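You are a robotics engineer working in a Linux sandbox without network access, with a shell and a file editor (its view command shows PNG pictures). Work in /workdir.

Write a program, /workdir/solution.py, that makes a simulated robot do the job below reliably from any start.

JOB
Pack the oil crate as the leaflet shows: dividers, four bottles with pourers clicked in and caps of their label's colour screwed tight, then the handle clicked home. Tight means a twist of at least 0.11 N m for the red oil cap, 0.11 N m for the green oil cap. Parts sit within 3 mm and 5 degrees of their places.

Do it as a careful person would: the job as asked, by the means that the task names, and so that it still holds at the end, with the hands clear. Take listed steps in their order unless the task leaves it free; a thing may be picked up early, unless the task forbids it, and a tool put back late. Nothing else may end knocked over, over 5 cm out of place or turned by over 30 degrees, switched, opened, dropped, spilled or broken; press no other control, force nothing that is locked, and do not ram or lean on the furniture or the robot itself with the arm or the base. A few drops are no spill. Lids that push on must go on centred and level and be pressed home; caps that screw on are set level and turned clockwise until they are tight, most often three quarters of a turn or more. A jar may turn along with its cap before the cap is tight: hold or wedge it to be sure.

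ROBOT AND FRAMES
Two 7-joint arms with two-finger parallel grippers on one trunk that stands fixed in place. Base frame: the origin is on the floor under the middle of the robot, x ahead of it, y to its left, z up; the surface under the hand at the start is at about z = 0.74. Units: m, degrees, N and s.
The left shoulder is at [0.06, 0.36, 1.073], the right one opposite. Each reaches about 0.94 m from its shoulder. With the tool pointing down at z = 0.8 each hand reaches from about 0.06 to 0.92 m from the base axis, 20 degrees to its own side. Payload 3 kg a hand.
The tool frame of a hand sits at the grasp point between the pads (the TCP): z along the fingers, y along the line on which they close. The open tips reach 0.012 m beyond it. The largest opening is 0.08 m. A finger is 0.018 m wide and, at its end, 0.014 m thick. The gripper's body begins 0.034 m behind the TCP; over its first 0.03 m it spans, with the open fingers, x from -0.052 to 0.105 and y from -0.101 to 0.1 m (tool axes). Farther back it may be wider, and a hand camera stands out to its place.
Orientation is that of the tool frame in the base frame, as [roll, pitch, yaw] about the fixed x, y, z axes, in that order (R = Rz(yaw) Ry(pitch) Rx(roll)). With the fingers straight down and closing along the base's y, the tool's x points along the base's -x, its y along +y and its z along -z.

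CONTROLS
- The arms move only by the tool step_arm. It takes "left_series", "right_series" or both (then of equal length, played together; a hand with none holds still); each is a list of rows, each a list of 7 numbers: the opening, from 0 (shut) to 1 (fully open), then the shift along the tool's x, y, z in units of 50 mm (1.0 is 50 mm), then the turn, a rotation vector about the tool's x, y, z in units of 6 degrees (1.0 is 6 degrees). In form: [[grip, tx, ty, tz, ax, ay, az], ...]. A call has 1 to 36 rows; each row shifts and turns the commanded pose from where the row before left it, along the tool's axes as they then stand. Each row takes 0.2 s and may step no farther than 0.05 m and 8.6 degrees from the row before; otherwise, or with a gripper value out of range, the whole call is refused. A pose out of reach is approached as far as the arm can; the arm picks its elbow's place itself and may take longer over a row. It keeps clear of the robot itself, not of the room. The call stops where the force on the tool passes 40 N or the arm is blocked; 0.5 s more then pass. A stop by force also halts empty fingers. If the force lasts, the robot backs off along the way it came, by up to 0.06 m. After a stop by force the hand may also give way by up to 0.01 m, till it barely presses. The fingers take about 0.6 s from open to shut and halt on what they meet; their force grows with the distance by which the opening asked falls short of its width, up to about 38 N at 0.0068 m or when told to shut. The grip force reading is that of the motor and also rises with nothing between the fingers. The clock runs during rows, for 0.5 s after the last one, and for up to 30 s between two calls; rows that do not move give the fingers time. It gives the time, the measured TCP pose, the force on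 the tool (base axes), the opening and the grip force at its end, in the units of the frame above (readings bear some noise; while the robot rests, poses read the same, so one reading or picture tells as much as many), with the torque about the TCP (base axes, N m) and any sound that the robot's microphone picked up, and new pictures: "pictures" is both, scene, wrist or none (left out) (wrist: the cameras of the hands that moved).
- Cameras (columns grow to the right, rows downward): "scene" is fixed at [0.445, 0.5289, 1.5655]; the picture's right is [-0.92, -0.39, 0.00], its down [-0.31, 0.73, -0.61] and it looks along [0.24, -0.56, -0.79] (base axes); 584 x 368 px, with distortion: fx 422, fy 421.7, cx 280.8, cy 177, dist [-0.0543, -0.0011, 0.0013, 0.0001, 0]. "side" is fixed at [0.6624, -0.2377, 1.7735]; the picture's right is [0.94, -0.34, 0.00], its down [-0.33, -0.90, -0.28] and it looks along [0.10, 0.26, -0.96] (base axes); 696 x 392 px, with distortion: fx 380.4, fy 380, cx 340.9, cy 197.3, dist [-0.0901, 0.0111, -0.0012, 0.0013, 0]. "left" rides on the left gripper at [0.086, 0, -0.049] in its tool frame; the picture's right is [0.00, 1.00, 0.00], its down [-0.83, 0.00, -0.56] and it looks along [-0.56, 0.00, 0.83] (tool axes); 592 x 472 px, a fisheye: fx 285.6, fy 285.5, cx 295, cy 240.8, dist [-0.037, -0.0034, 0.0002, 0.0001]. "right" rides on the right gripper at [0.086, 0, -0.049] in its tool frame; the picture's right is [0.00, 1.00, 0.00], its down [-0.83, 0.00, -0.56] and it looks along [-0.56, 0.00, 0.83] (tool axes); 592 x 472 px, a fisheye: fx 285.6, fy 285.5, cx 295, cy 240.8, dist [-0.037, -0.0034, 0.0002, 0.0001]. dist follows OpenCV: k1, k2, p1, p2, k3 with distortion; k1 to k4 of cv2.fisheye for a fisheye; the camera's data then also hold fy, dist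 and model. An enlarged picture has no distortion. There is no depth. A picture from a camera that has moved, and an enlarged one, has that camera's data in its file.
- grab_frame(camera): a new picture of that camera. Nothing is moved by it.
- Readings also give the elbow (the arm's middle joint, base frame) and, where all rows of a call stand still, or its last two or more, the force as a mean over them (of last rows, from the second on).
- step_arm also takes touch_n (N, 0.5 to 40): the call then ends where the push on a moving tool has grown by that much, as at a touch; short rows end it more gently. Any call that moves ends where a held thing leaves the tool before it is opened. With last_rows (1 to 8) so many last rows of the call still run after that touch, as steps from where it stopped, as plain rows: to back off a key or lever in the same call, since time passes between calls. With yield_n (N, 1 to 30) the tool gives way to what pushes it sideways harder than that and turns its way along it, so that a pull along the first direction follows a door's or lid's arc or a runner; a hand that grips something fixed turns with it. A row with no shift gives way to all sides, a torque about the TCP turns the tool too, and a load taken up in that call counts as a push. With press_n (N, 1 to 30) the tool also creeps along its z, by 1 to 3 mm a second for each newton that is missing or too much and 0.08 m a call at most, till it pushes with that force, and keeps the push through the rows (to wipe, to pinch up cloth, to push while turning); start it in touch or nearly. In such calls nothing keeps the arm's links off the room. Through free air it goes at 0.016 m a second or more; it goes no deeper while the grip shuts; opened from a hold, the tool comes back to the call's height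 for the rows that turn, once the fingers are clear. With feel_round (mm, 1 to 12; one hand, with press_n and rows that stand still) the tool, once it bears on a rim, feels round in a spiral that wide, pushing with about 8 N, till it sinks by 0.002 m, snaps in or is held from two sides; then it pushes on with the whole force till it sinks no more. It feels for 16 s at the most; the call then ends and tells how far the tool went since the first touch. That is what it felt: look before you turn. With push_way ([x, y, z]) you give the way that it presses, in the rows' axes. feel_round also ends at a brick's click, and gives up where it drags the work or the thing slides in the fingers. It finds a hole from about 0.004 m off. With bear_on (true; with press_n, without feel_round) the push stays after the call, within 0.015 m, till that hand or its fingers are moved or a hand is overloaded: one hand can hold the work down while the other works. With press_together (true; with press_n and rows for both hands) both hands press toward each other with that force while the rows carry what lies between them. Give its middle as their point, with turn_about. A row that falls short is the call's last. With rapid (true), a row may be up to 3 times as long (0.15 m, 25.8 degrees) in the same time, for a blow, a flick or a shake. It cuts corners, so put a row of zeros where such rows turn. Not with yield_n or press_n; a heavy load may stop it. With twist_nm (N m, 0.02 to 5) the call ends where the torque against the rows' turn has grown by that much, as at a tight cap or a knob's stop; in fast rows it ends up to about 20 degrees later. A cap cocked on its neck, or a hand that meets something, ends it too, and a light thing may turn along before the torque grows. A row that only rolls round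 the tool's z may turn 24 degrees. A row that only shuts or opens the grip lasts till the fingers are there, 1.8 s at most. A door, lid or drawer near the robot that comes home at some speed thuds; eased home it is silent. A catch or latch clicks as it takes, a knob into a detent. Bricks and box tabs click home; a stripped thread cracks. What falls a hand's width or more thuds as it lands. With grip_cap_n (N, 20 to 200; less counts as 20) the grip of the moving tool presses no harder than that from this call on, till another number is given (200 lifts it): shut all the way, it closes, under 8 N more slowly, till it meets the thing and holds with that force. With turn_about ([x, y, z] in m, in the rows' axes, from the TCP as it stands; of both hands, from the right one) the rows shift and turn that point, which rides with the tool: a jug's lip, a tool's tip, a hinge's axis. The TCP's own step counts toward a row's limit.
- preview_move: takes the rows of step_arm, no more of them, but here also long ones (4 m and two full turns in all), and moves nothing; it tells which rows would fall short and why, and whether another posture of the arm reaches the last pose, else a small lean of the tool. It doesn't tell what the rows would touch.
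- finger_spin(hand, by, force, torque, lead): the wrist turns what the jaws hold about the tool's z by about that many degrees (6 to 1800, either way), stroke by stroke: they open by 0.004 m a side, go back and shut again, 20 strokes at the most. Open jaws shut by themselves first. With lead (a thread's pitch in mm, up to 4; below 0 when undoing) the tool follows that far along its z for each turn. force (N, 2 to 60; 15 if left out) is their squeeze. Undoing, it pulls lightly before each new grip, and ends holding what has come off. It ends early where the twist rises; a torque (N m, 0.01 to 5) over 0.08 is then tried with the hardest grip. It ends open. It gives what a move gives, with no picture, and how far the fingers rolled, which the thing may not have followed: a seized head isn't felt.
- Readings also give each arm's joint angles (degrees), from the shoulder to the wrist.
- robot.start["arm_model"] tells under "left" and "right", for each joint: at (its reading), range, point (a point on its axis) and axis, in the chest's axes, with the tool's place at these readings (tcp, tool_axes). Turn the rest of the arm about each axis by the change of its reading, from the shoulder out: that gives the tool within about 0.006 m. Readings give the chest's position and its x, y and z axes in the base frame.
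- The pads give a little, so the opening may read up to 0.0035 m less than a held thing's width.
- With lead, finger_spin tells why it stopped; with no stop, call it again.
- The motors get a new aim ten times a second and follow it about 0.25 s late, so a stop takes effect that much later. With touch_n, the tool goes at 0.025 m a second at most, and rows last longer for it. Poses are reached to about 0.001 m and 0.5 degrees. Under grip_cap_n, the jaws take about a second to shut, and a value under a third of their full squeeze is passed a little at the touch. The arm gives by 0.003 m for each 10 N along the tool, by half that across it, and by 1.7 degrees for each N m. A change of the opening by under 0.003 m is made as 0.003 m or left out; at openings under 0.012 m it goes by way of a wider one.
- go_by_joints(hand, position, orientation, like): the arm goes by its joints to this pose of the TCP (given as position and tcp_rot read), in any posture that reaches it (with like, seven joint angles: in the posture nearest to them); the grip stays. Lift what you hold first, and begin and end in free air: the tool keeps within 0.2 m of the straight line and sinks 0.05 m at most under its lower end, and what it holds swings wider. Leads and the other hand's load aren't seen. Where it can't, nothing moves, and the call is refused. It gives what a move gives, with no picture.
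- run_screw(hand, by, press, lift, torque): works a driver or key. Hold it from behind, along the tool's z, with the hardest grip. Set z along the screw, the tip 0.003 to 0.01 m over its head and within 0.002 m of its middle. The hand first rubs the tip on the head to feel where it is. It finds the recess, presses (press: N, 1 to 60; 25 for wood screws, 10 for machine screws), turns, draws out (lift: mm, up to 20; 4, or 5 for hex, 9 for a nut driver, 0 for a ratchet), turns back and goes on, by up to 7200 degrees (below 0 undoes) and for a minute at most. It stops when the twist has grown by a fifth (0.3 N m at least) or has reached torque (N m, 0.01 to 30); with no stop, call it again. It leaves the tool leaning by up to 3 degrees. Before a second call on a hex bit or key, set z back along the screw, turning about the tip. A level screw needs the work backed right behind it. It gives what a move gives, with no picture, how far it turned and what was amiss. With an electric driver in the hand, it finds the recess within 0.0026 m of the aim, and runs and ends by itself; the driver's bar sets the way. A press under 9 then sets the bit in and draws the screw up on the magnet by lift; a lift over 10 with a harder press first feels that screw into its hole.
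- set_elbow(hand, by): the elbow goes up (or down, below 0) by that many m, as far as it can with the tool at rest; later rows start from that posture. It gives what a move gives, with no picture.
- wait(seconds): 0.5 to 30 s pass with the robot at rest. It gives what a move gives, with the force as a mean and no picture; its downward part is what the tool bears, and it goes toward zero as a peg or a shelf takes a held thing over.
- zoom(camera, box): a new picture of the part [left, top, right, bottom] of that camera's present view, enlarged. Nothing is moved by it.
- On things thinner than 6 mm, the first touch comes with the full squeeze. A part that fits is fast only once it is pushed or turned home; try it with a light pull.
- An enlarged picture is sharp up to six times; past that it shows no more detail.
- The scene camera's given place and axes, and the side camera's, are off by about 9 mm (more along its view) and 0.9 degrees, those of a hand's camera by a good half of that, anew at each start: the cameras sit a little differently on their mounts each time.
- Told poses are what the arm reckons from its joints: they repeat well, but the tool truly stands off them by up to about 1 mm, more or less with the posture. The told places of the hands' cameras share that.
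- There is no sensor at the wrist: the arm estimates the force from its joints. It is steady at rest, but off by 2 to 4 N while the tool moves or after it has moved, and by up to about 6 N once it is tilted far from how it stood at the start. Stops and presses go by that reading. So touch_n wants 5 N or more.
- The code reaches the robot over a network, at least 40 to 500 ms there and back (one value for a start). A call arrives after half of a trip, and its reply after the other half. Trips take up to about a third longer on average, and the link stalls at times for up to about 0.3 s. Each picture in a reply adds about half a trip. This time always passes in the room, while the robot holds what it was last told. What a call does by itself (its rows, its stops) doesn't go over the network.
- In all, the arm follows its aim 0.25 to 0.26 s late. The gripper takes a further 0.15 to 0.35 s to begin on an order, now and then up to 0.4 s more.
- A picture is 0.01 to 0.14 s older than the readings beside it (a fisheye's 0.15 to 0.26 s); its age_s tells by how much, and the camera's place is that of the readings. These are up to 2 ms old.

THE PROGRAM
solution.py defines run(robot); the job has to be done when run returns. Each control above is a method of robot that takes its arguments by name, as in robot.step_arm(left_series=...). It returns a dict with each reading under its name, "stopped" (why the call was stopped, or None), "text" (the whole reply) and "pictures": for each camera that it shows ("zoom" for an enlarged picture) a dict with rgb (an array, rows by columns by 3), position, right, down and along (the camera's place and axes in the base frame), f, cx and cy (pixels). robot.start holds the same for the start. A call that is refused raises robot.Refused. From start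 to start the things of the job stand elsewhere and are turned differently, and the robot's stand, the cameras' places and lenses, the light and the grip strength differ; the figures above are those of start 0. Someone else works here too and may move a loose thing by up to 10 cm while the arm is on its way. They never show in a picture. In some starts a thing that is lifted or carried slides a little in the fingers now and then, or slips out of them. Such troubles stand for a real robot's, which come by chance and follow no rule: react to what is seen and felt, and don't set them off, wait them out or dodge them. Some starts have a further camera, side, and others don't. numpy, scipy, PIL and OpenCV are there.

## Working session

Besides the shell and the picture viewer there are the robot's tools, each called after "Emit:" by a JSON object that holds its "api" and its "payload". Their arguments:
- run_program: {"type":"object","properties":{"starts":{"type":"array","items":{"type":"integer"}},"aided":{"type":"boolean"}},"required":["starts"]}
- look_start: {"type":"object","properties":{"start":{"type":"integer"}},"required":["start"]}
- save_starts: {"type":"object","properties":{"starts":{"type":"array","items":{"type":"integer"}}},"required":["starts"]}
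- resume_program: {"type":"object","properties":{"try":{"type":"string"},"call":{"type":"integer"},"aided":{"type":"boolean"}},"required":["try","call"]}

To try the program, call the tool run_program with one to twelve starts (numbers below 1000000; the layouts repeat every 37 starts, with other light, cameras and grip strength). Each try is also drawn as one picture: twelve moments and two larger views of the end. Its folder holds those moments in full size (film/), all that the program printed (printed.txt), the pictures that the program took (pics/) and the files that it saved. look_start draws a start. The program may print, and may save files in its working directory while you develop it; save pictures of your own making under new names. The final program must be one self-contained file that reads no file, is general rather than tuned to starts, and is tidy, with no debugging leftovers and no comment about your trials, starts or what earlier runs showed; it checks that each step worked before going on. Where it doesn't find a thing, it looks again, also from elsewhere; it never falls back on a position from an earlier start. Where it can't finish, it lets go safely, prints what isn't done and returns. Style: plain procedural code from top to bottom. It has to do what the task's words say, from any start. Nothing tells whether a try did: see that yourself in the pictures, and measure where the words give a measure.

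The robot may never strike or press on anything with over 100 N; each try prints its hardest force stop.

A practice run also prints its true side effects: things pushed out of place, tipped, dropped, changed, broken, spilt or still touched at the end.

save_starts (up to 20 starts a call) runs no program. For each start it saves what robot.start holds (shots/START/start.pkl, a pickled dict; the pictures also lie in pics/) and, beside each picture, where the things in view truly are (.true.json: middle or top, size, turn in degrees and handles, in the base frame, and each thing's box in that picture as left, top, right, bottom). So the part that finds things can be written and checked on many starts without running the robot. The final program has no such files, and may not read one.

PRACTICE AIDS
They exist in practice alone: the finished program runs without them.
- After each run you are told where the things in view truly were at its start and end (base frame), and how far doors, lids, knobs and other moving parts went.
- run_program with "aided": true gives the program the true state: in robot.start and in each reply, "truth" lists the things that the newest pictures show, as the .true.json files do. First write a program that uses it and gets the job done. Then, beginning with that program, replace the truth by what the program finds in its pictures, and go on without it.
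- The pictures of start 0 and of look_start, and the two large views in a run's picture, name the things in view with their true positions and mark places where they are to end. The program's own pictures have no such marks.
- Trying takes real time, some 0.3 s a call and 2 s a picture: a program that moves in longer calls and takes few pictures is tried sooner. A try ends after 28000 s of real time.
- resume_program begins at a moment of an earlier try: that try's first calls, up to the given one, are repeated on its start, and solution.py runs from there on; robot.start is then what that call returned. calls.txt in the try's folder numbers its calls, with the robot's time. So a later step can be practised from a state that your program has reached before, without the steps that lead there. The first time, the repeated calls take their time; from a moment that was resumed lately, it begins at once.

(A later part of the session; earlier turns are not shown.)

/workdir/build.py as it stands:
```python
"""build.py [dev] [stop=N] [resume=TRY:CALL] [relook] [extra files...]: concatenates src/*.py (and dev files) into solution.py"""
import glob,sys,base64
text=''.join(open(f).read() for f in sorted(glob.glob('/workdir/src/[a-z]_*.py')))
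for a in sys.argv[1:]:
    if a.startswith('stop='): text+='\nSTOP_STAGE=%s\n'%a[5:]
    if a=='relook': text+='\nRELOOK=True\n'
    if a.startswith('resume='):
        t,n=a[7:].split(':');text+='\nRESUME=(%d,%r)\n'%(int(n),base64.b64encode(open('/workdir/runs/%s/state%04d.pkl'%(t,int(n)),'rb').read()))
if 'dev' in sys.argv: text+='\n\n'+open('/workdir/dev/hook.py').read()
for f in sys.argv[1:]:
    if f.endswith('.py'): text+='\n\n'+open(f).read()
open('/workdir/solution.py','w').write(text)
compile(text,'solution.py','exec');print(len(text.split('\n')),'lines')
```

```bash
cd /workdir && cut -c1-220 runs/074_start193/log.txt
```

```text
51 128s STATE stage 1 cpu 0
51 128s TAKE left divider [0.839, 0.163, 0.797] yaw -90 lean 3 -> seat [0.658, -0.082, 0.794] yaw -160 lean 0 cost 3.6
52 131s   locate divider True q 0.72 n 131 moved [-1.3  2.1 -0. ] err [-0.8  2.6  4.7] yaw -0.0 tilt 179.4/180
54 134s     l  {'touch_n': 8} [0.8375, 0.1662, 0.7963] [177.3, -0.3, 90.2] F [0.2, 0.0, 0.3] w 0.023 []
55 136s   width 0.0042 J l [8.0, 71.0, 13.1, 46.8, -15.2, 60.8, -70.6]
57 141s   locate crate True q 0.81 n 330 moved [-0.   0.  -0.2] err [-0.6  0.2 -1. ] yaw -0.3 tilt 0.0/0
58 143s   locate crate True q 0.83 n 327 moved [-0.2  0.   0.2] err [-0.8  0.2 -0.8] yaw -0.4 tilt 0.0/0
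60 146s     l  {'touch_n': 8} [0.658, -0.0822, 0.857] [-179.9, -0.2, 19.4] F [0.8, 1.2, 1.3] w 0.0042 []
65 161s     l  {'touch_n': 6} [0.6591, -0.0817, 0.8375] [179.5, -0.1, 19.3] F [0.3, 0.3, -0.9] w 0.0045 ['stopped in row 5 (left hand): TOUCH']
68 168s     l  {'touch_n': 6} [0.6563, -0.0836, 0.8344] [-179.6, -0.1, 19.8] F [0.6, -0.6, 0.5] w 0.0045 ['stopped in row 3 (left hand): TOUCH']
71 176s     l  {'touch_n': 6} [0.6584, -0.0818, 0.832] [179.9, -0.3, 19.5] F [0.9, -1.6, -0.9] w 0.0045 ['stopped in row 3 (left hand): TOUCH']
74 183s     l  {'touch_n': 6} [0.6591, -0.0814, 0.8264] [-179.9, -0.1, 19.7] F [0.8, -0.8, 0.1] w 0.0045 ['stopped in row 3 (left hand): TOUCH']
77 191s     l  {'touch_n': 6} [0.6566, -0.0829, 0.8245] [180.0, -0.6, 19.7] F [0.2, 0.9, 1.6] w 0.0045 ['stopped in row 3 (left hand): TOUCH']
80 198s     l  {'touch_n': 6} [0.6587, -0.0821, 0.8222] [180.0, -0.4, 19.6] F [0.8, -0.8, -0.8] w 0.0045 ['stopped in row 2 (left hand): TOUCH']
81 199s     l  {'touch_n': 6} [0.6588, -0.0821, 0.8222] [180.0, -0.4, 19.6] F [1.3, -0.8, -1.0] w 0.0045 ['stopped in row 2 (left hand): TOUCH']
84 207s     l  {'touch_n': 6} [0.6579, -0.0821, 0.8199] [180.0, -0.3, 19.6] F [1.7, 0.0, 0.5] w 0.0045 ['stopped in row 3 (left hand): TOUCH']
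87 214s     l  {'touch_n': 6} [0.6581, -0.0822, 0.8183] [180.0, -0.2, 19.6] F [1.8, 0.0, 1.8] w 0.0045 ['stopped in row 2 (left hand): TOUCH']
90 222s     l  {'touch_n': 6} [0.6582, -0.0826, 0.8165] [179.9, -0.4, 19.3] F [-0.7, -1.1, 0.4] w 0.0045 ['stopped in row 2 (left hand): TOUCH']
93 229s     l  {'touch_n': 6} [0.6583, -0.082, 0.8164] [-179.8, -0.8, 19.8] F [0.1, 0.3, -0.9] w 0.0045 ['stopped in row 2 (left hand): TOUCH']
95 236s   EASE divider True h 22.3 J l [18.6, 56.8, 25.5, 74.1, -26.6, 54.6, -110.9] wiggles ['0.8516>2.6', '0.8476>1.4', '0.8368>1.1', '0.8343>1.6', '0.8319>2.2', '0.8267>2.0', '0.8242>1.8', '0.8219>1.9', '0.8197>1.4', 
99 243s   locate crate True q 0.79 n 289 moved [-4.8 -1.8  0.1] err [-0.7  0.4 -0.7] yaw 0.0 tilt 0.0/0
99 243s   COCKED
99 243s STATE stage 1 cpu 3
99 243s TAKE left divider [0.607, -0.101, 0.839] yaw -160 lean 28 -> seat [0.6, -0.103, 0.794] yaw -160 lean 0 cost 2.3
100 249s   locate divider True q 0.63 n 112 moved [ 0.4 -0.   0. ] err [-0.2  0.8 -1.4] yaw -0.1 tilt 152.5/152
103 253s     l  {'touch_n': 8} [0.6072, -0.1012, 0.8393] [-179.7, 27.4, 19.9] F [0.1, -1.2, -0.4] w 0.0224 []
104 254s   width 0.0045 J l [13.8, 63.6, 35.5, 62.6, -9.3, 76.1, -120.5]
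106 258s   locate crate True q 0.84 n 370 moved [ 0.1  0.1 -0.2] err [-0.6  0.4 -0.9] yaw 0.1 tilt 0.0/0
107 260s   locate crate True q 0.83 n 368 moved [ 0.4 -0.1  0. ] err [-0.2  0.4 -0.9] yaw 0.1 tilt 0.0/0
109 263s     l  {'touch_n': 8} [0.6001, -0.1036, 0.856] [-179.9, -0.1, 20.0] F [0.3, -0.7, -1.1] w 0.0045 []
112 269s     l  {'touch_n': 6} [0.6001, -0.1041, 0.7932] [-180.0, -0.7, 20.1] F [0.5, -0.7, -0.6] w 0.0045 ['stopped in row 16 (left hand): TOUCH']
112 269s   EASE divider True h -0.6 J l [20.6, 53.5, 25.3, 84.5, -28.4, 48.1, -103.9] wiggles []
116 276s   locate crate True q 0.83 n 350 moved [ 0.1 -0.1  0.3] err [-0.1  1.3 -0.6] yaw 0.2 tilt 0.0/0
116 276s   locate divider True q 0.72 n 185 moved [-0.4 -0.1 -0.5] err [-0.5  0.2 -1.1] yaw 0.2 tilt 180.0/180
116 276s   HOME divider True [-0.4 -0.1  0. ] ([0.627, -0.095], -70.0)
116 276s STATE stage 2 cpu 5
120 276s VERDICT 16 ['red bottle OUT', 'red bottle OUT', 'green bottle OUT', 'green bottle OUT', 'pourer OUT', 'red cap OUT', 'pourer OUT', 'red cap OUT', 'pourer OUT', 'green cap OUT', 'pourer OUT', 'green cap OUT', 'ha
```

```bash
cd /workdir && grep -n -B14 -A40 'slipped' runs/070_start186/log.txt | cut -c1-230 | head -90
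```

```text
248-378 965s     r  {'press_n': 20, 'twist_nm': 0.28} [0.6625, 0.0175, 0.9049] [179.2, 0.7, -151.9] F [2.7, -0.5, 20.8] w 0.0299 T [0.36, 0.49, 0.06] []
249-383 981s     r  {'press_n': 20, 'twist_nm': 0.28} [0.6633, 0.017, 0.9018] [-180.0, 0.9, -152.2] F [0.7, 1.2, 19.2] w 0.0302 T [-0.28, -0.15, 0.1] []
250-388 997s     r  {'press_n': 20, 'twist_nm': 0.28} [0.6635, 0.0169, 0.898] [-180.0, 1.0, -152.0] F [2.2, 2.3, 20.1] w 0.0304 T [-0.5, -0.19, 0.19] []
251-393 1010s     r  {'press_n': 20, 'twist_nm': 0.28} [0.6617, 0.0166, 0.8976] [179.9, 0.1, -97.3] F [-0.2, -0.2, 1.4] w 0.031 T [-0.15, -0.08, 0.07] ['stopped in row 20 (right hand): the torque grew by the amount asked']
252-395 1014s     r  {'press_n': 20, 'twist_nm': 0.28} [0.6628, 0.0169, 0.8974] [179.6, 0.2, -100.4] F [-0.5, 0.1, 2.7] w 0.031 T [-0.37, -0.05, -0.06] ['stopped in row 6 (right hand): the torque grew by the amount asked']
253-400 1018s   locate crate True q 0.86 n 224 moved [-0.1  0.   0.1] err [ 0.7 -0.6  0.1] yaw -0.1 tilt 0.0/0
254-400 1018s   locate red cap True q 0.84 n 136 moved [-0.5  0.2  1.6] err [ 0.2 -0.3  1.7] yaw 0.0 tilt 0.0/0
255-400 1018s   HOME red cap True [-0.5  0.2  0. ] ([0.694, -0.004], 10.0)
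256-400 1018s STATE stage 4 cpu 70
257-400 1018s TAKE left green cap [0.635, 0.32, 0.772] yaw -45 lean 0 -> seat [0.726, -0.026, 0.891] yaw -35 lean 0 cost 1.1
258-403 1028s   locate green cap True q 0.76 n 68 moved [ 0.  -0.6  0.5] err [-0.  -0.2  0.6] yaw 0.0 tilt 0.0/0
259-408 1034s     l  {'touch_n': 8} [0.6346, 0.3194, 0.7724] [-179.9, 0.4, 135.1] F [0.4, 1.3, 0.7] w 0.0481 []
260-409 1036s   width 0.0313 J l [4.4, 34.1, -0.4, 120.0, 1.1, 25.7, -41.8]
261-411 1040s     l  {} [0.7087, 0.0386, 0.9518] [-180.0, 0.3, 143.0] F [0.6, 1.0, 0.2] w 0.0 ['heard: thud', 'stopped in row 13 (left hand): the held thing left the tool']
262:411 1040s TROUBLE the green cap slipped out of the left hand
263-412 1042s     l  {} [0.7086, 0.0382, 0.9516] [-180.0, 0.4, 142.9] F [0.6, 1.1, 0.5] w 0.0081 ['heard: thud, thud']
264-419 1063s STOCK missing [] []
265-419 1063s STATE stage 4 cpu 73
266-419 1063s DRAG False [0. 0.] turn 0
267-419 1063s TROUBLE no way is found to pack a green cap
268-426 1090s   locate green cap False q 0.57 n 224 moved [0. 0. 0.] err [ 310.9  -57.8 -124. ] yaw 0.0 tilt 0.0/0
269-426 1090s STOCK missing [] []
270-426 1090s STATE stage 4 cpu 77
271-426 1090s DRAG False [0. 0.] turn 0
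272-426 1090s TROUBLE no way is found to pack a green cap
273-433 1117s   locate green cap False q 0.55 n 224 moved [0. 0. 0.] err [ 311.3  -57.7 -124. ] yaw 0.0 tilt 0.0/0
274-433 1117s STOCK missing [] []
275-433 1117s STATE stage 4 cpu 81
276-433 1117s DRAG False [0. 0.] turn 0
277-433 1117s TROUBLE no way is found to pack a green cap
278-440 1144s   locate green cap False q 0.58 n 233 moved [0. 0. 0.] err [ 311.3  -58.  -124. ] yaw 0.0 tilt 0.0/0
279-440 1144s STOCK missing [] []
280-440 1144s STATE stage 4 cpu 87
281-440 1144s DRAG False [0. 0.] turn 0
282-440 1144s TROUBLE no way is found to pack a green cap
283-447 1173s   locate green cap False q 0.57 n 224 moved [0. 0. 0.] err [ 311.9  -57.6 -124. ] yaw 0.0 tilt 0.0/0
284-447 1173s STOCK missing [] []
285-447 1173s STATE stage 4 cpu 94
286-447 1173s DRAG False [0. 0.] turn 0
287-447 1173s TROUBLE no way is found to pack a green cap
288-454 1203s   locate green cap False q 0.54 n 225 moved [0. 0. 0.] err [ 311.2  -57.7 -124. ] yaw 0.0 tilt 0.0/0
289-454 1203s STOCK missing [] []
290-454 1203s STATE stage 4 cpu 99
291-454 1203s DRAG False [0. 0.] turn 0
292-454 1203s TROUBLE no way is found to pack a green cap
293-461 1231s   locate green cap False q 0.56 n 227 moved [0. 0. 0.] err [ 311.6  -57.3 -124. ] yaw 0.0 tilt 0.0/0
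294-461 1231s STOCK missing [] []
295-461 1231s STATE stage 4 cpu 104
296-461 1231s DRAG False [0. 0.] turn 0
297-461 1231s TROUBLE no way is found to pack a green cap
298-468 1259s   locate green cap False q 0.58 n 224 moved [0. 0. 0.] err [ 311.5  -57.7 -124. ] yaw 0.0 tilt 0.0/0
299-468 1259s STOCK missing [] []
300-468 1259s STATE stage 4 cpu 110
301-468 1259s DRAG False [0. 0.] turn 0
302-468 1259s TROUBLE no way is found to pack a green cap
```

```bash
cd /workdir && cat src/g_plan.py
```

```text
# ---------------------------------------------------------------- choosing grips and ways

# For each family: how wide it is between the pads, and how much wider the fingers open around it.
GRIP_WIDTH = {"crate": 0.0088, "divider": 0.005, "bottle": 0.026, "pourer": 0.013, "cap": 0.032, "handle": 0.013}
GRIP_PLAY = {"crate": 0.016, "divider": 0.018, "bottle": 0.016, "pourer": 0.014, "cap": 0.016, "handle": 0.016}
RELEASE_PLAY = 0.008

# Where along its axis a toppled thing is held, and how wide it is there.
TOPPLED_GRIP = {"pourer": (0.0105, 0.0225), "cap": (0.015, 0.032)}

STEEPEST_LEAN = 55
FINGERTIP = 0.012


def hand_boxes(opening):
    """Low and high corners of the boxes that make up the half of a hand on its +y side."""
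    half = opening / 2
    return np.array([[(-0.0095, half, -0.008), (0.0095, half + 0.0145, FINGERTIP)],
                     [(-0.012, half + 0.004, -0.034), (0.012, half + 0.026, -0.008)],
                     [(-0.026, 0, -0.105), (0.026, 0.103, -0.034)],
                     [(-0.053, 0, -0.09), (0.106, 0.017, -0.034)],
                     [(-0.05, 0, -0.2), (0.05, 0.105, -0.105)]])


def hand_points(opening, step):
    half = np.vstack([grid(*[np.linspace(a, b, int((b - a) / step) + 2) for a, b in box.T])
                      for box in hand_boxes(opening)])
    return np.vstack([half, half * (1, -1, 1)])


HAND_CORNERS = hand_points(0.04, 1)


def obstacles(*ignored):
    """Points of all that stands around, and the thing to which each belongs."""
    things = [thing for thing in world.things
              if not (thing.holder or thing in ignored or thing.seat and world.crate.holder)]
    clouds = [world.fixtures] + [cloud_of(thing) for thing in things]
    return np.vstack(clouds), np.repeat(np.array([None] + things), [len(cloud) for cloud in clouds])


def is_toppled(thing):
    """Tells of a small part whether it lies; one hand can stand it up."""
    return is_round(thing) and tilt_of(thing.pose) > 20


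def has_fallen(thing):
    """Tells of a big part whether it lies; it takes both hands to bring it upright."""
    return not is_round(thing) and (slant_of if thing.kind == "divider" else tilt_of)(thing.pose) > 20


def can_park(thing):
    return thing is not None and not thing.seat and family(thing) in ("bottle", "pourer", "cap")


def gaps_to_hand(local, opening):
    """Distances from the hand of points that are given in the tool's axes."""
    boxes, local = hand_boxes(opening)[:, :, None], np.c_[local[:, 0], abs(local[:, 1]), local[:, 2]]
    return np.linalg.norm(np.maximum(boxes[:, 0] - local, local - boxes[:, 1]).clip(0), axis=2).min(0)


def off_middle(hand, tool):
    return abs(angles_of(hand, tool)[0] - middle_yaw(hand, tool[:3, 3]))


def rate(hand, tool, opening, around):
    """The cost of a tool pose, and the loose things that would have to make way for it."""
    spare, twist = spare_reach(hand, tool), off_middle(hand, tool)
    if spare < 0.004 or twist > 150 or SIDE[hand] * tool[1, 3] < -0.25 or tilt_of(tool) < 180 - STEEPEST_LEAN:
        return np.inf, set()
    corners = apply(tool, HAND_CORNERS)
    if (corners[:, 2] - level_at(corners)).min() < 0.0005:
        return np.inf, set()
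    points, owners = around
    local = apply(inverse(tool), points)
    near = (abs(local[:, :2]).max(1) < 0.13) & (local[:, 2] < 0.03)
    gaps = gaps_to_hand(local[near], opening)
    blockers = set(filter(can_park, set(owners[near][gaps < 0.004])))
    gap = gaps[[owner not in blockers for owner in owners[near]] if blockers else ...].min(initial=1)
    if gap < 0.001:
        return np.inf, set()
    cost = ramp(gap, 0.016, 0.004) + 6 * ramp(gap, 0.004, 0.001) + ramp(spare, 0.02, 0.004) + 0.4 * (twist / 150) ** 2
    return cost + 3 * len(blockers), blockers


def way_to_hold(hold, width, cost=0.0, lean=np.eye(4), rest=np.eye(4), slack=0.003):
    """The tool's pose in a thing's axes; the thing may follow a lean of the tool, and may be put down at a slant."""
    return SimpleNamespace(hold=hold, width=width, cost=cost, lean=lean, rest=rest, slack=slack)


def toppled_holds(thing):
    """Holds from the side of the thing's top, each with the least slant at which it can then be put down."""
    (height, width), tilt = TOPPLED_GRIP[family(thing)], tilt_of(thing.pose)
    upward = thing.pose[2, :3]
    spins = [bearing(-upward)] if tilt < 170 else range(0, 360, 30)
    slants = sorted(turn[1] + more for turn, _, _ in RESTS[thing.kind] for more in range(0, 32, 2))
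    rests = [resting(thing.kind, (0, slant, 0)) for slant in slants if slant < tilt - 20]
    ways = []
    for spin, pitch, yaw, beyond in grid(spins, span(54, 3), (0, 180), (0, 0.003, 0.006)):
        hold = frame((0, 0, height), (0, pitch - tilt, 0)) @ tool_pose((0, 0, beyond), yaw)
        rest = next((rest for rest in rests if apply(rest @ hold, HAND_CORNERS)[:, 2].min() > 0.002), None)
        if rest is not None:
            spun = upright(0, 0, 0, spin)
            steepest = max(abs(pitch), abs(pitch - tilt + tilt_of(rest)))
            cost = 0.15 * tilt_of(rest) + 0.02 * steepest + 50 * beyond
            ways.append(way_to_hold(spun @ hold, width, cost, rest=rest @ inverse(spun)))
    return ways


def rough_holds(thing):
    """Steeply leaning holds on a small part, which serve only to carry it, as it rests, to a place with more room."""
    middle, ways = apply(thing.pose, TOPPLED_GRIP[family(thing)][0] * UP), []
    rest = shifted(thing.pose, -vec(*middle[:2], cloud_of(thing)[:, 2].min()))
    for yaw, pitch, beyond in grid(range(0, 360, 15), span(48, 8), (0, 0.004, 0.008)):
        tool = tool_pose(middle, yaw) @ frame(turn=(0, pitch, 0)) @ frame((0, 0, -beyond))
        width = np.ptp(cloud_of(thing) @ tool[:3, 1])
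        askew = abs(np.sin(2 * np.arccos(np.clip(thing.pose[:3, 2] @ tool[:3, 1], -1, 1))))
        cost = 0.03 * abs(pitch) + 150 * beyond + 2 * askew
        ways.append(way_to_hold(inverse(thing.pose) @ tool, width, cost, rest=rest, slack=0.35 * width))
    return ways


def pinches(thing):
    """Holds across the width of a big part that lies, which leave its top free for the other hand."""
    if family(thing) == "divider":
        sites = [(frame((along, 0, 0.028), (side, 0, 0)), 0.056) for side, along in grid((90, -90), (-0.046, 0.046))]
        beyonds, pitches, rolls = (0.006, 0.0105, 0.012), span(15, 15), span(18, 3)
    elif family(thing) == "bottle":
        sites = [(upright(0, 0, 0.05 + along, side) @ frame(turn=(0, 90, 0)), 0.058 if side % 90 else 0.046)
                 for side, along in grid(range(0, 360, 45), span(0.03, 0.015))]
        beyonds, pitches, rolls = (0, 0.006, 0.012), span(45, 15), [0]
    else:
        sites = [(frame((leg, 0, 0.08 + along), (side, 0, 0)) @ upright(0, 0, 0, 90), 0.0055)
                 for leg, side, along in grid((-0.06325, 0.06325), (90, -90), span(0.03, 0.015))]
        sites += [(frame((leg * 0.06325, 0, along), (0, leg * turn, 0)), 0.018) for leg in (1, -1)
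                  for along, turn in ((0.08, 90), (0.05, 90), (0.02, 90), (0.02, 127), (0.02, 135))]
        beyonds, pitches, rolls = (0, 0.005, 0.009), span(15, 15), [0]
    ways = []
    for (site, width), beyond, pitch, roll in product(sites, beyonds, pitches, rolls):
        turned = site @ frame(turn=(roll, pitch, 0))
        if abs((thing.pose @ turned)[2, 1]) < (0.08 if roll else 0.4) and tilt_of(thing.pose @ turned) < STEEPEST_LEAN:
            sunk, across = width * np.sin(np.radians(abs(roll))) / 2, width * np.cos(np.radians(roll))
            cost = 150 * beyond + 0.04 * abs(pitch) + 0.1 * abs(roll)
            for yaw in (0, 180):
                hold = turned @ tool_pose((0, 0, beyond - sunk), yaw)
                ways.append(way_to_hold(hold, across, cost, slack=0.25 * width + 0.002))
    return ways


def divider_holds(thing):
    """Holds on the upper edge; a standing divider has play in its stand and follows a slight roll of the tool."""
    fallen, ways = has_fallen(thing), []
    edges, rolls = ((0, 180), [0]) if fallen else ([180 * (tilt_of(thing.pose) > 90)], span(14, 2))
    for edge, along, yaw, roll in grid(edges, (0, -0.016, 0.016, -0.028, 0.028), (0, 180), rolls):
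        hold = frame((0, 0, 0.028), (edge, 0, 0)) @ tool_pose((along, 0, 0.019), yaw)
        lean = frame((0, 0, 0.041), (roll, 0, 0)) @ frame((0, 0, -0.041))
        if fallen or abs((thing.pose @ hold @ lean)[2, 1]) < np.sin(np.radians(7)):
            ways.append(way_to_hold(hold, GRIP_WIDTH["divider"], 60 * abs(along) + 0.3 * abs(roll), lean))
    return ways


def holds(thing):
    width = GRIP_WIDTH[family(thing)]
    if is_toppled(thing):
        return toppled_holds(thing)
    if family(thing) == "crate":
        return [way_to_hold(upright(0, 0, 0, side) @ tool_pose((0.0556, along, 0.058), yaw), width)
                for side, along, yaw in grid(range(0, 360, 90), (-0.027, 0.027), (90, -90))]
    if family(thing) == "divider":
        return divider_holds(thing)
    if family(thing) == "handle":
        return [way_to_hold(tool_pose((0, 0, 0.15), yaw, (roll, 0, 0)), width, 0.15 * abs(roll))
                for yaw, roll in grid((0, 180), span(24, 3))]
    height = {"bottle": 0.121, "pourer": 0.0265, "cap": 0.027}[family(thing)]
    return [way_to_hold(tool_pose((0, 0, height + 0.00012 * abs(pitch)), yaw) @ frame(turn=(0, pitch, 0)),
                        width, 0.6 * abs(pitch))
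            for yaw, pitch in grid(range(0, 360, 15), span(14, 7))]


def failures_near(hand, pick):
    """The cost of trying again what went wrong before."""
    return 3 * sum(hand == other and apart(pick, failed) < 0.02 and np.linalg.norm(turn_of(inverse(pick) @ failed)) < 25
                   for other, failed in world.failed_picks)


def reachable(hand, thing, ways):
    """Those of the ways that are open to this hand where the thing rests, cheapest first."""
    around, options = obstacles(thing), []
    for way in sorted(ways, key=lambda way: way.cost):
        if options and way.cost > min(option.cost for option in options) + 4:
            break
        pick = thing.pose @ way.hold @ way.lean
        cost, blockers = rate(hand, pick, way.width + GRIP_PLAY[family(thing)], around)
        cost += failures_near(hand, pick)
        if cost < np.inf:
            options.append(amended(way, cost=way.cost + cost, hand=hand, thing=thing, pick=pick,
                                   blockers=blockers, passing=None))
    return sorted(options, key=lambda option: option.cost)


def hands_clear(pinch, way, leeway):
    """Tells whether both hands can hold one thing in these ways, and whether each can draw back from there."""
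    points = hand_points(way.width + leeway, 0.012)
    between = inverse(pinch.hold) @ way.hold
    apart_by = [frame((0, 0, back)) @ between for back in (0, 0.03, 0.06)]
    apart_by += [between @ frame((0, 0, -back)) for back in (0.03, 0.06)]
    return all(gaps_to_hand(apply(pose, points), pinch.width + leeway).min() > 0.007 for pose in apart_by)


def meeting_pose(thing, holds_of, most_twist, most_lean):
    """The pose at which both hands can hold a thing, each leaning in from its own side; or None."""
    left, right = [holds_of[hand] for hand in HANDS]
    turn = Rotation.align_vectors([-UP, (0, -1, 0)], [left[:3, 2] + right[:3, 2], left[:3, 2] - right[:3, 2]])[0]
    vee = frame(turn=turn.as_rotvec(degrees=True)) @ frame(-(left[:3, 3] + right[:3, 3]) / 2)
    points = np.vstack([SHAPES[thing.kind].cloud, apply(left, HAND_CORNERS), apply(right, HAND_CORNERS)])
    height = max(1.02, TABLE + 0.19 - apply(vee, points)[:, 2].min())
    for yaw in sorted(span(40, 20), key=abs):
        pose = upright(min(tray[0, 3] for tray in world.trays) - 0.06, 0, height, yaw) @ vee
        if all(off_middle(hand, pose @ hold) < most_twist and spare_reach(hand, pose @ hold) > 0.02
               and tilt_of(pose @ hold) > 180 - most_lean for hand, hold in holds_of.items()):
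            return pose
    return None


def passed_on(hand, thing):
    """The ways in which this hand can get a fallen thing from the other one, which pinches it as it lies."""
    giver, options = OTHER[hand], []
    first_steps = reachable(giver, thing, pinches(thing))[:40]
    for way in [way for way in holds(thing) if way.cost < 2]:
        for (strain, most_twist, most_lean), pinch in product(((4, 110, 50), (8, 135, 50), (16, 135, 70)), first_steps):
            meeting = meeting_pose(thing, {giver: pinch.hold, hand: way.hold}, most_twist, most_lean)
            if meeting is not None and hands_clear(pinch, way, GRIP_PLAY[family(thing)]):
                options.append(amended(way, cost=strain + pinch.cost + way.cost, hand=hand, thing=thing,
                                       pick=pinch.pick, blockers=pinch.blockers, passing=pinch, meeting=meeting))
                break
    return options


def pick_options(hand, thing, ways_to_hold=holds):
    """The ways in which this hand can come to hold the thing, cheapest first."""
    options = reachable(hand, thing, ways_to_hold(thing))[:4 if is_round(thing) else 30]
    return sorted(options + (passed_on(hand, thing) if has_fallen(thing) else []), key=lambda option: option.cost)


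def all_pick_options(thing, ways_to_hold=holds):
    options = [option for hand in HANDS for option in pick_options(hand, thing, ways_to_hold)]
    return sorted(options, key=lambda option: option.cost)


def turned_away(thing, pose):
    """The cost of laying a small part down with its top away from the robot, where it is hard to take again."""
    if not is_round(thing) or tilt_of(pose) < 45:
        return 0
    return abs(wrap(bearing(pose[:3, 2]) - bearing(-pose[:3, 3]))) / 30


def plan_move(options, targets, ignored=()):
    """The cheapest pick together with a way to put the thing at one of the target poses, or None."""
    best = None
    for option in options:
        hand, around = option.hand, obstacles(option.thing, *ignored)
        for target in targets:
            if best and option.cost >= best.cost:
                break
            put = target @ option.rest @ option.hold
            cost, blockers = rate(hand, put, option.width + RELEASE_PLAY, around)
            cost += option.cost + abs(angles_of(hand, put)[0] - angles_of(hand, option.pick)[0]) / 900
            cost += turned_away(option.thing, target @ option.rest)
            if cost < (best.cost if best else np.inf):
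                blockers |= option.blockers
                best = amended(option, cost=cost, blockers=blockers, target=target @ option.rest, put=put)
    return best


def turned_alike(pose, step):
    return [pose @ upright(0, 0, 0, yaw) for yaw in range(0, 360, step)]


def within_reach(hand, tool):
    toward = heading(bearing(SHOULDER[hand] - tool[:3, 3]))
    while spare_reach(hand, tool) < 0.004:
        tool = shifted(tool, 0.003 * toward)
    return tool


def route_down(hand, goal):
    """Poses that lead to a goal close by: level till over it, then down."""
    return [shifted(goal, max(0, world.aim[hand][2, 3] - goal[2, 3]) * UP), goal]


def skyline(points, spread):
    """A function that tells how far given points lie below the highest of these points within the spread."""
    origin = vec(AREA[0][0] - 0.3, AREA[1][0] - 0.3)
    heights = np.full((260, 400), TRAY, np.float32)

    def cells(places):
        return tuple(np.clip(((places[:, :2] - origin) / 0.005).astype(int), 0, np.array(heights.shape) - 1).T)

    np.maximum.at(heights, cells(points), points[:, 2])
    heights = cv2.dilate(heights, cv2.getStructuringElement(cv2.MORPH_ELLIPSE, (2 * round(spread / 0.005) + 1,) * 2))
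    return lambda places: heights[cells(places)] - places[:, 2]


def route(hand, goal):
    """Poses that lead to the goal: up, across above all that stands between, and down."""
    start, held, depth_of = world.aim[hand], held_by(hand), skyline(obstacles()[0], 0.02)
    body = hand_points(max(width_of(hand), world.opening[hand]), 0.015)
    if held:
        body = np.vstack([body, apply(held.grip, SHAPES[held.kind].cloud) + 0.012 * UP])
    top = max(start[2, 3], goal[2, 3])
    for pose in [start] + steps_between(hand, start, goal, 0.015):
        top = max(top, pose[2, 3] + 0.015 + depth_of(apply(pose, body)).max())
    corners = [shifted(pose, (top - pose[2, 3]) * UP) for pose in (start, goal) if top > pose[2, 3] + 0.001]
    return [within_reach(hand, corner) for corner in corners] + [goal]


def lying_flat(thing):
    """The pose of a fallen part once it has sunk flat on the table."""
    sides = [thing.pose[:3, :3] @ heading(side) for side in range(90, 450, 90 if family(thing) == "bottle" else 180)]
    middle = middle_of(thing)
    pose = frame(middle, turn_between(max(sides, key=lambda side: side[2]), UP)) @ shifted(thing.pose, -middle)
    return shifted(pose, (TABLE - apply(pose, SHAPES[thing.kind].cloud)[:, 2].min()) * UP)


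def slides(thing):
    """Straight ways along which a fallen part can slide to where it can be pinched, each with its cost and blockers."""
    points, owners = around = obstacles(thing)
    loose = np.array([can_park(owner) for owner in owners])
    depth_of, cloud, flat = skyline(points[~loose], 0.005), cloud_of(thing), Thing(thing.kind, lying_flat(thing))
    level_pinches = [pinch for pinch in pinches(flat) if tilt_of(flat.pose @ pinch.hold) > 179]
    for direction, length in grid(range(0, 360, 20), np.arange(0.02, 0.17, 0.02)):
        way = length * heading(direction)
        swept = [cloud + part * way for part in np.linspace(0, 1, 12)]
        snags = [(depth_of(places) > 0.006).sum() for places in swept]
        end = Thing(thing.kind, shifted(flat.pose, way + (level_at(middle_of(flat) + way) - TABLE) * UP))
        if room_at(cloud_of(end)).min() < 0.003 or depth_of(cloud_of(end)).max() > 0.006:
            continue
        cost, blockers = min((rate(hand, end.pose @ pinch.hold, pinch.width + GRIP_PLAY[family(thing)], around)
                              for hand in HANDS for pinch in level_pinches), key=lambda rating: rating[0])
        met = set(owners[loose][cKDTree(np.vstack(swept)[:, :2]).query(points[loose, :2])[0] < 0.01])
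        cost += 15 * length + 3 * len(met - blockers) + 100 * (max(snags) - snags[0]) / len(cloud)
        if cost < np.inf:
            yield SimpleNamespace(cost=cost, blockers=blockers | met, way=way, end=end, swept=np.vstack(swept))


def plan_slide(thing):
    """The cheapest way to slide a fallen part to open ground under shut fingers, or None."""
    around, best, middle = obstacles(thing), None, middle_of(thing)
    spots = middle + 0.6 * (cloud_of(thing)[::len(cloud_of(thing)) // 16] - middle)
    spots[:, 2] += skyline(cloud_of(thing), 0.01)(spots) + FINGERTIP
    for slide in sorted(slides(thing), key=lambda slide: slide.cost)[:6]:
        for hand, spot, yaw in product(HANDS, spots, range(0, 360, 30)):
            last = vec(*(spot + slide.way)[:2], cloud_of(slide.end)[:, 2].max() + FINGERTIP)
            tools = [tool_pose(place, yaw) for place in np.linspace(spot, last, 4)]
            cost = slide.cost + 30 * np.linalg.norm((spot - middle)[:2]) + failures_near(hand, tools[0])
            blockers = slide.blockers
            for tool in tools:
                if cost < (best.cost if best else np.inf):
                    more, in_the_way = rate(hand, tool, 0, around)
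                    cost, blockers = cost + more - 3 * len(in_the_way & blockers), blockers | in_the_way
            if cost < (best.cost if best else np.inf):
                best = amended(slide, cost=cost, blockers=blockers, hand=hand, thing=thing, width=0,
                               pick=tools[0], put=tools[-1], passing=None)
    return best
```

```bash
cd /workdir && python build.py dev && cat tools/sm.py | head -40
```

```text
2591 lines
"""sm.py RUN: one-glance summary of the tries of a run"""
import sys,glob,re
for d in sorted(glob.glob('/workdir/runs/%s_*'%sys.argv[1])):
    try: L=open(d+'/log.txt').read().split('\n')
    except OSError: continue
    out=[]
    for l in L:
        m=re.match(r'(\d+) (\d+)s\s+(.*)',l)
        if not m:
            if 'Error' in l: out.append(l[:150])
            continue
        n,t,x=m.groups()
        if x.startswith('VERDICT'): out.append(re.sub(r"'[a-z ]* OUT',? ?",'',x)[:150]+' out%d'%x.count('OUT'))
        elif x.startswith(('TROUBLE','cannot','TRUTH','FORCED','SLIDE','PASS')): out.append(n+' '+x[:110])
        elif x.startswith('EASE') and ('False' in x or not x.endswith('[]')): out.append(n+' '+re.sub(r'J . \[.*?\]','',x)[:70])
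        elif x.startswith('HOME') and 'False' in x: out.append(n+' '+x[:60])
        elif x.startswith('STOCK') and not x.startswith('STOCK missing [] []'): out.append(n+' '+x[:130])
        elif x.startswith('INSPECT'): out.append(n+' '+x[:100])
        elif x.startswith('grip'):
            c=re.search(r'change \[(.*?)\] \[(.*?)\]',x);a,b=[[abs(float(v)) for v in g.split()] for g in c.groups()]
            if max(a)>3.5 or max(b)>3: out.append(n+' '+x[:120])
        elif 'go_by_joints' in x: out.append(n+' J'+x[0])
        elif 'heard' in x and 'snap' not in x: out.append(n+' '+x[x.index('heard')-1:][:60])
    print(d.split('/')[-1],t+'s:',' | '.join(re.sub(r'\s+',' ',o) for o in out)[:int(sys.argv[2]) if sys.argv[2:] else 900])
```

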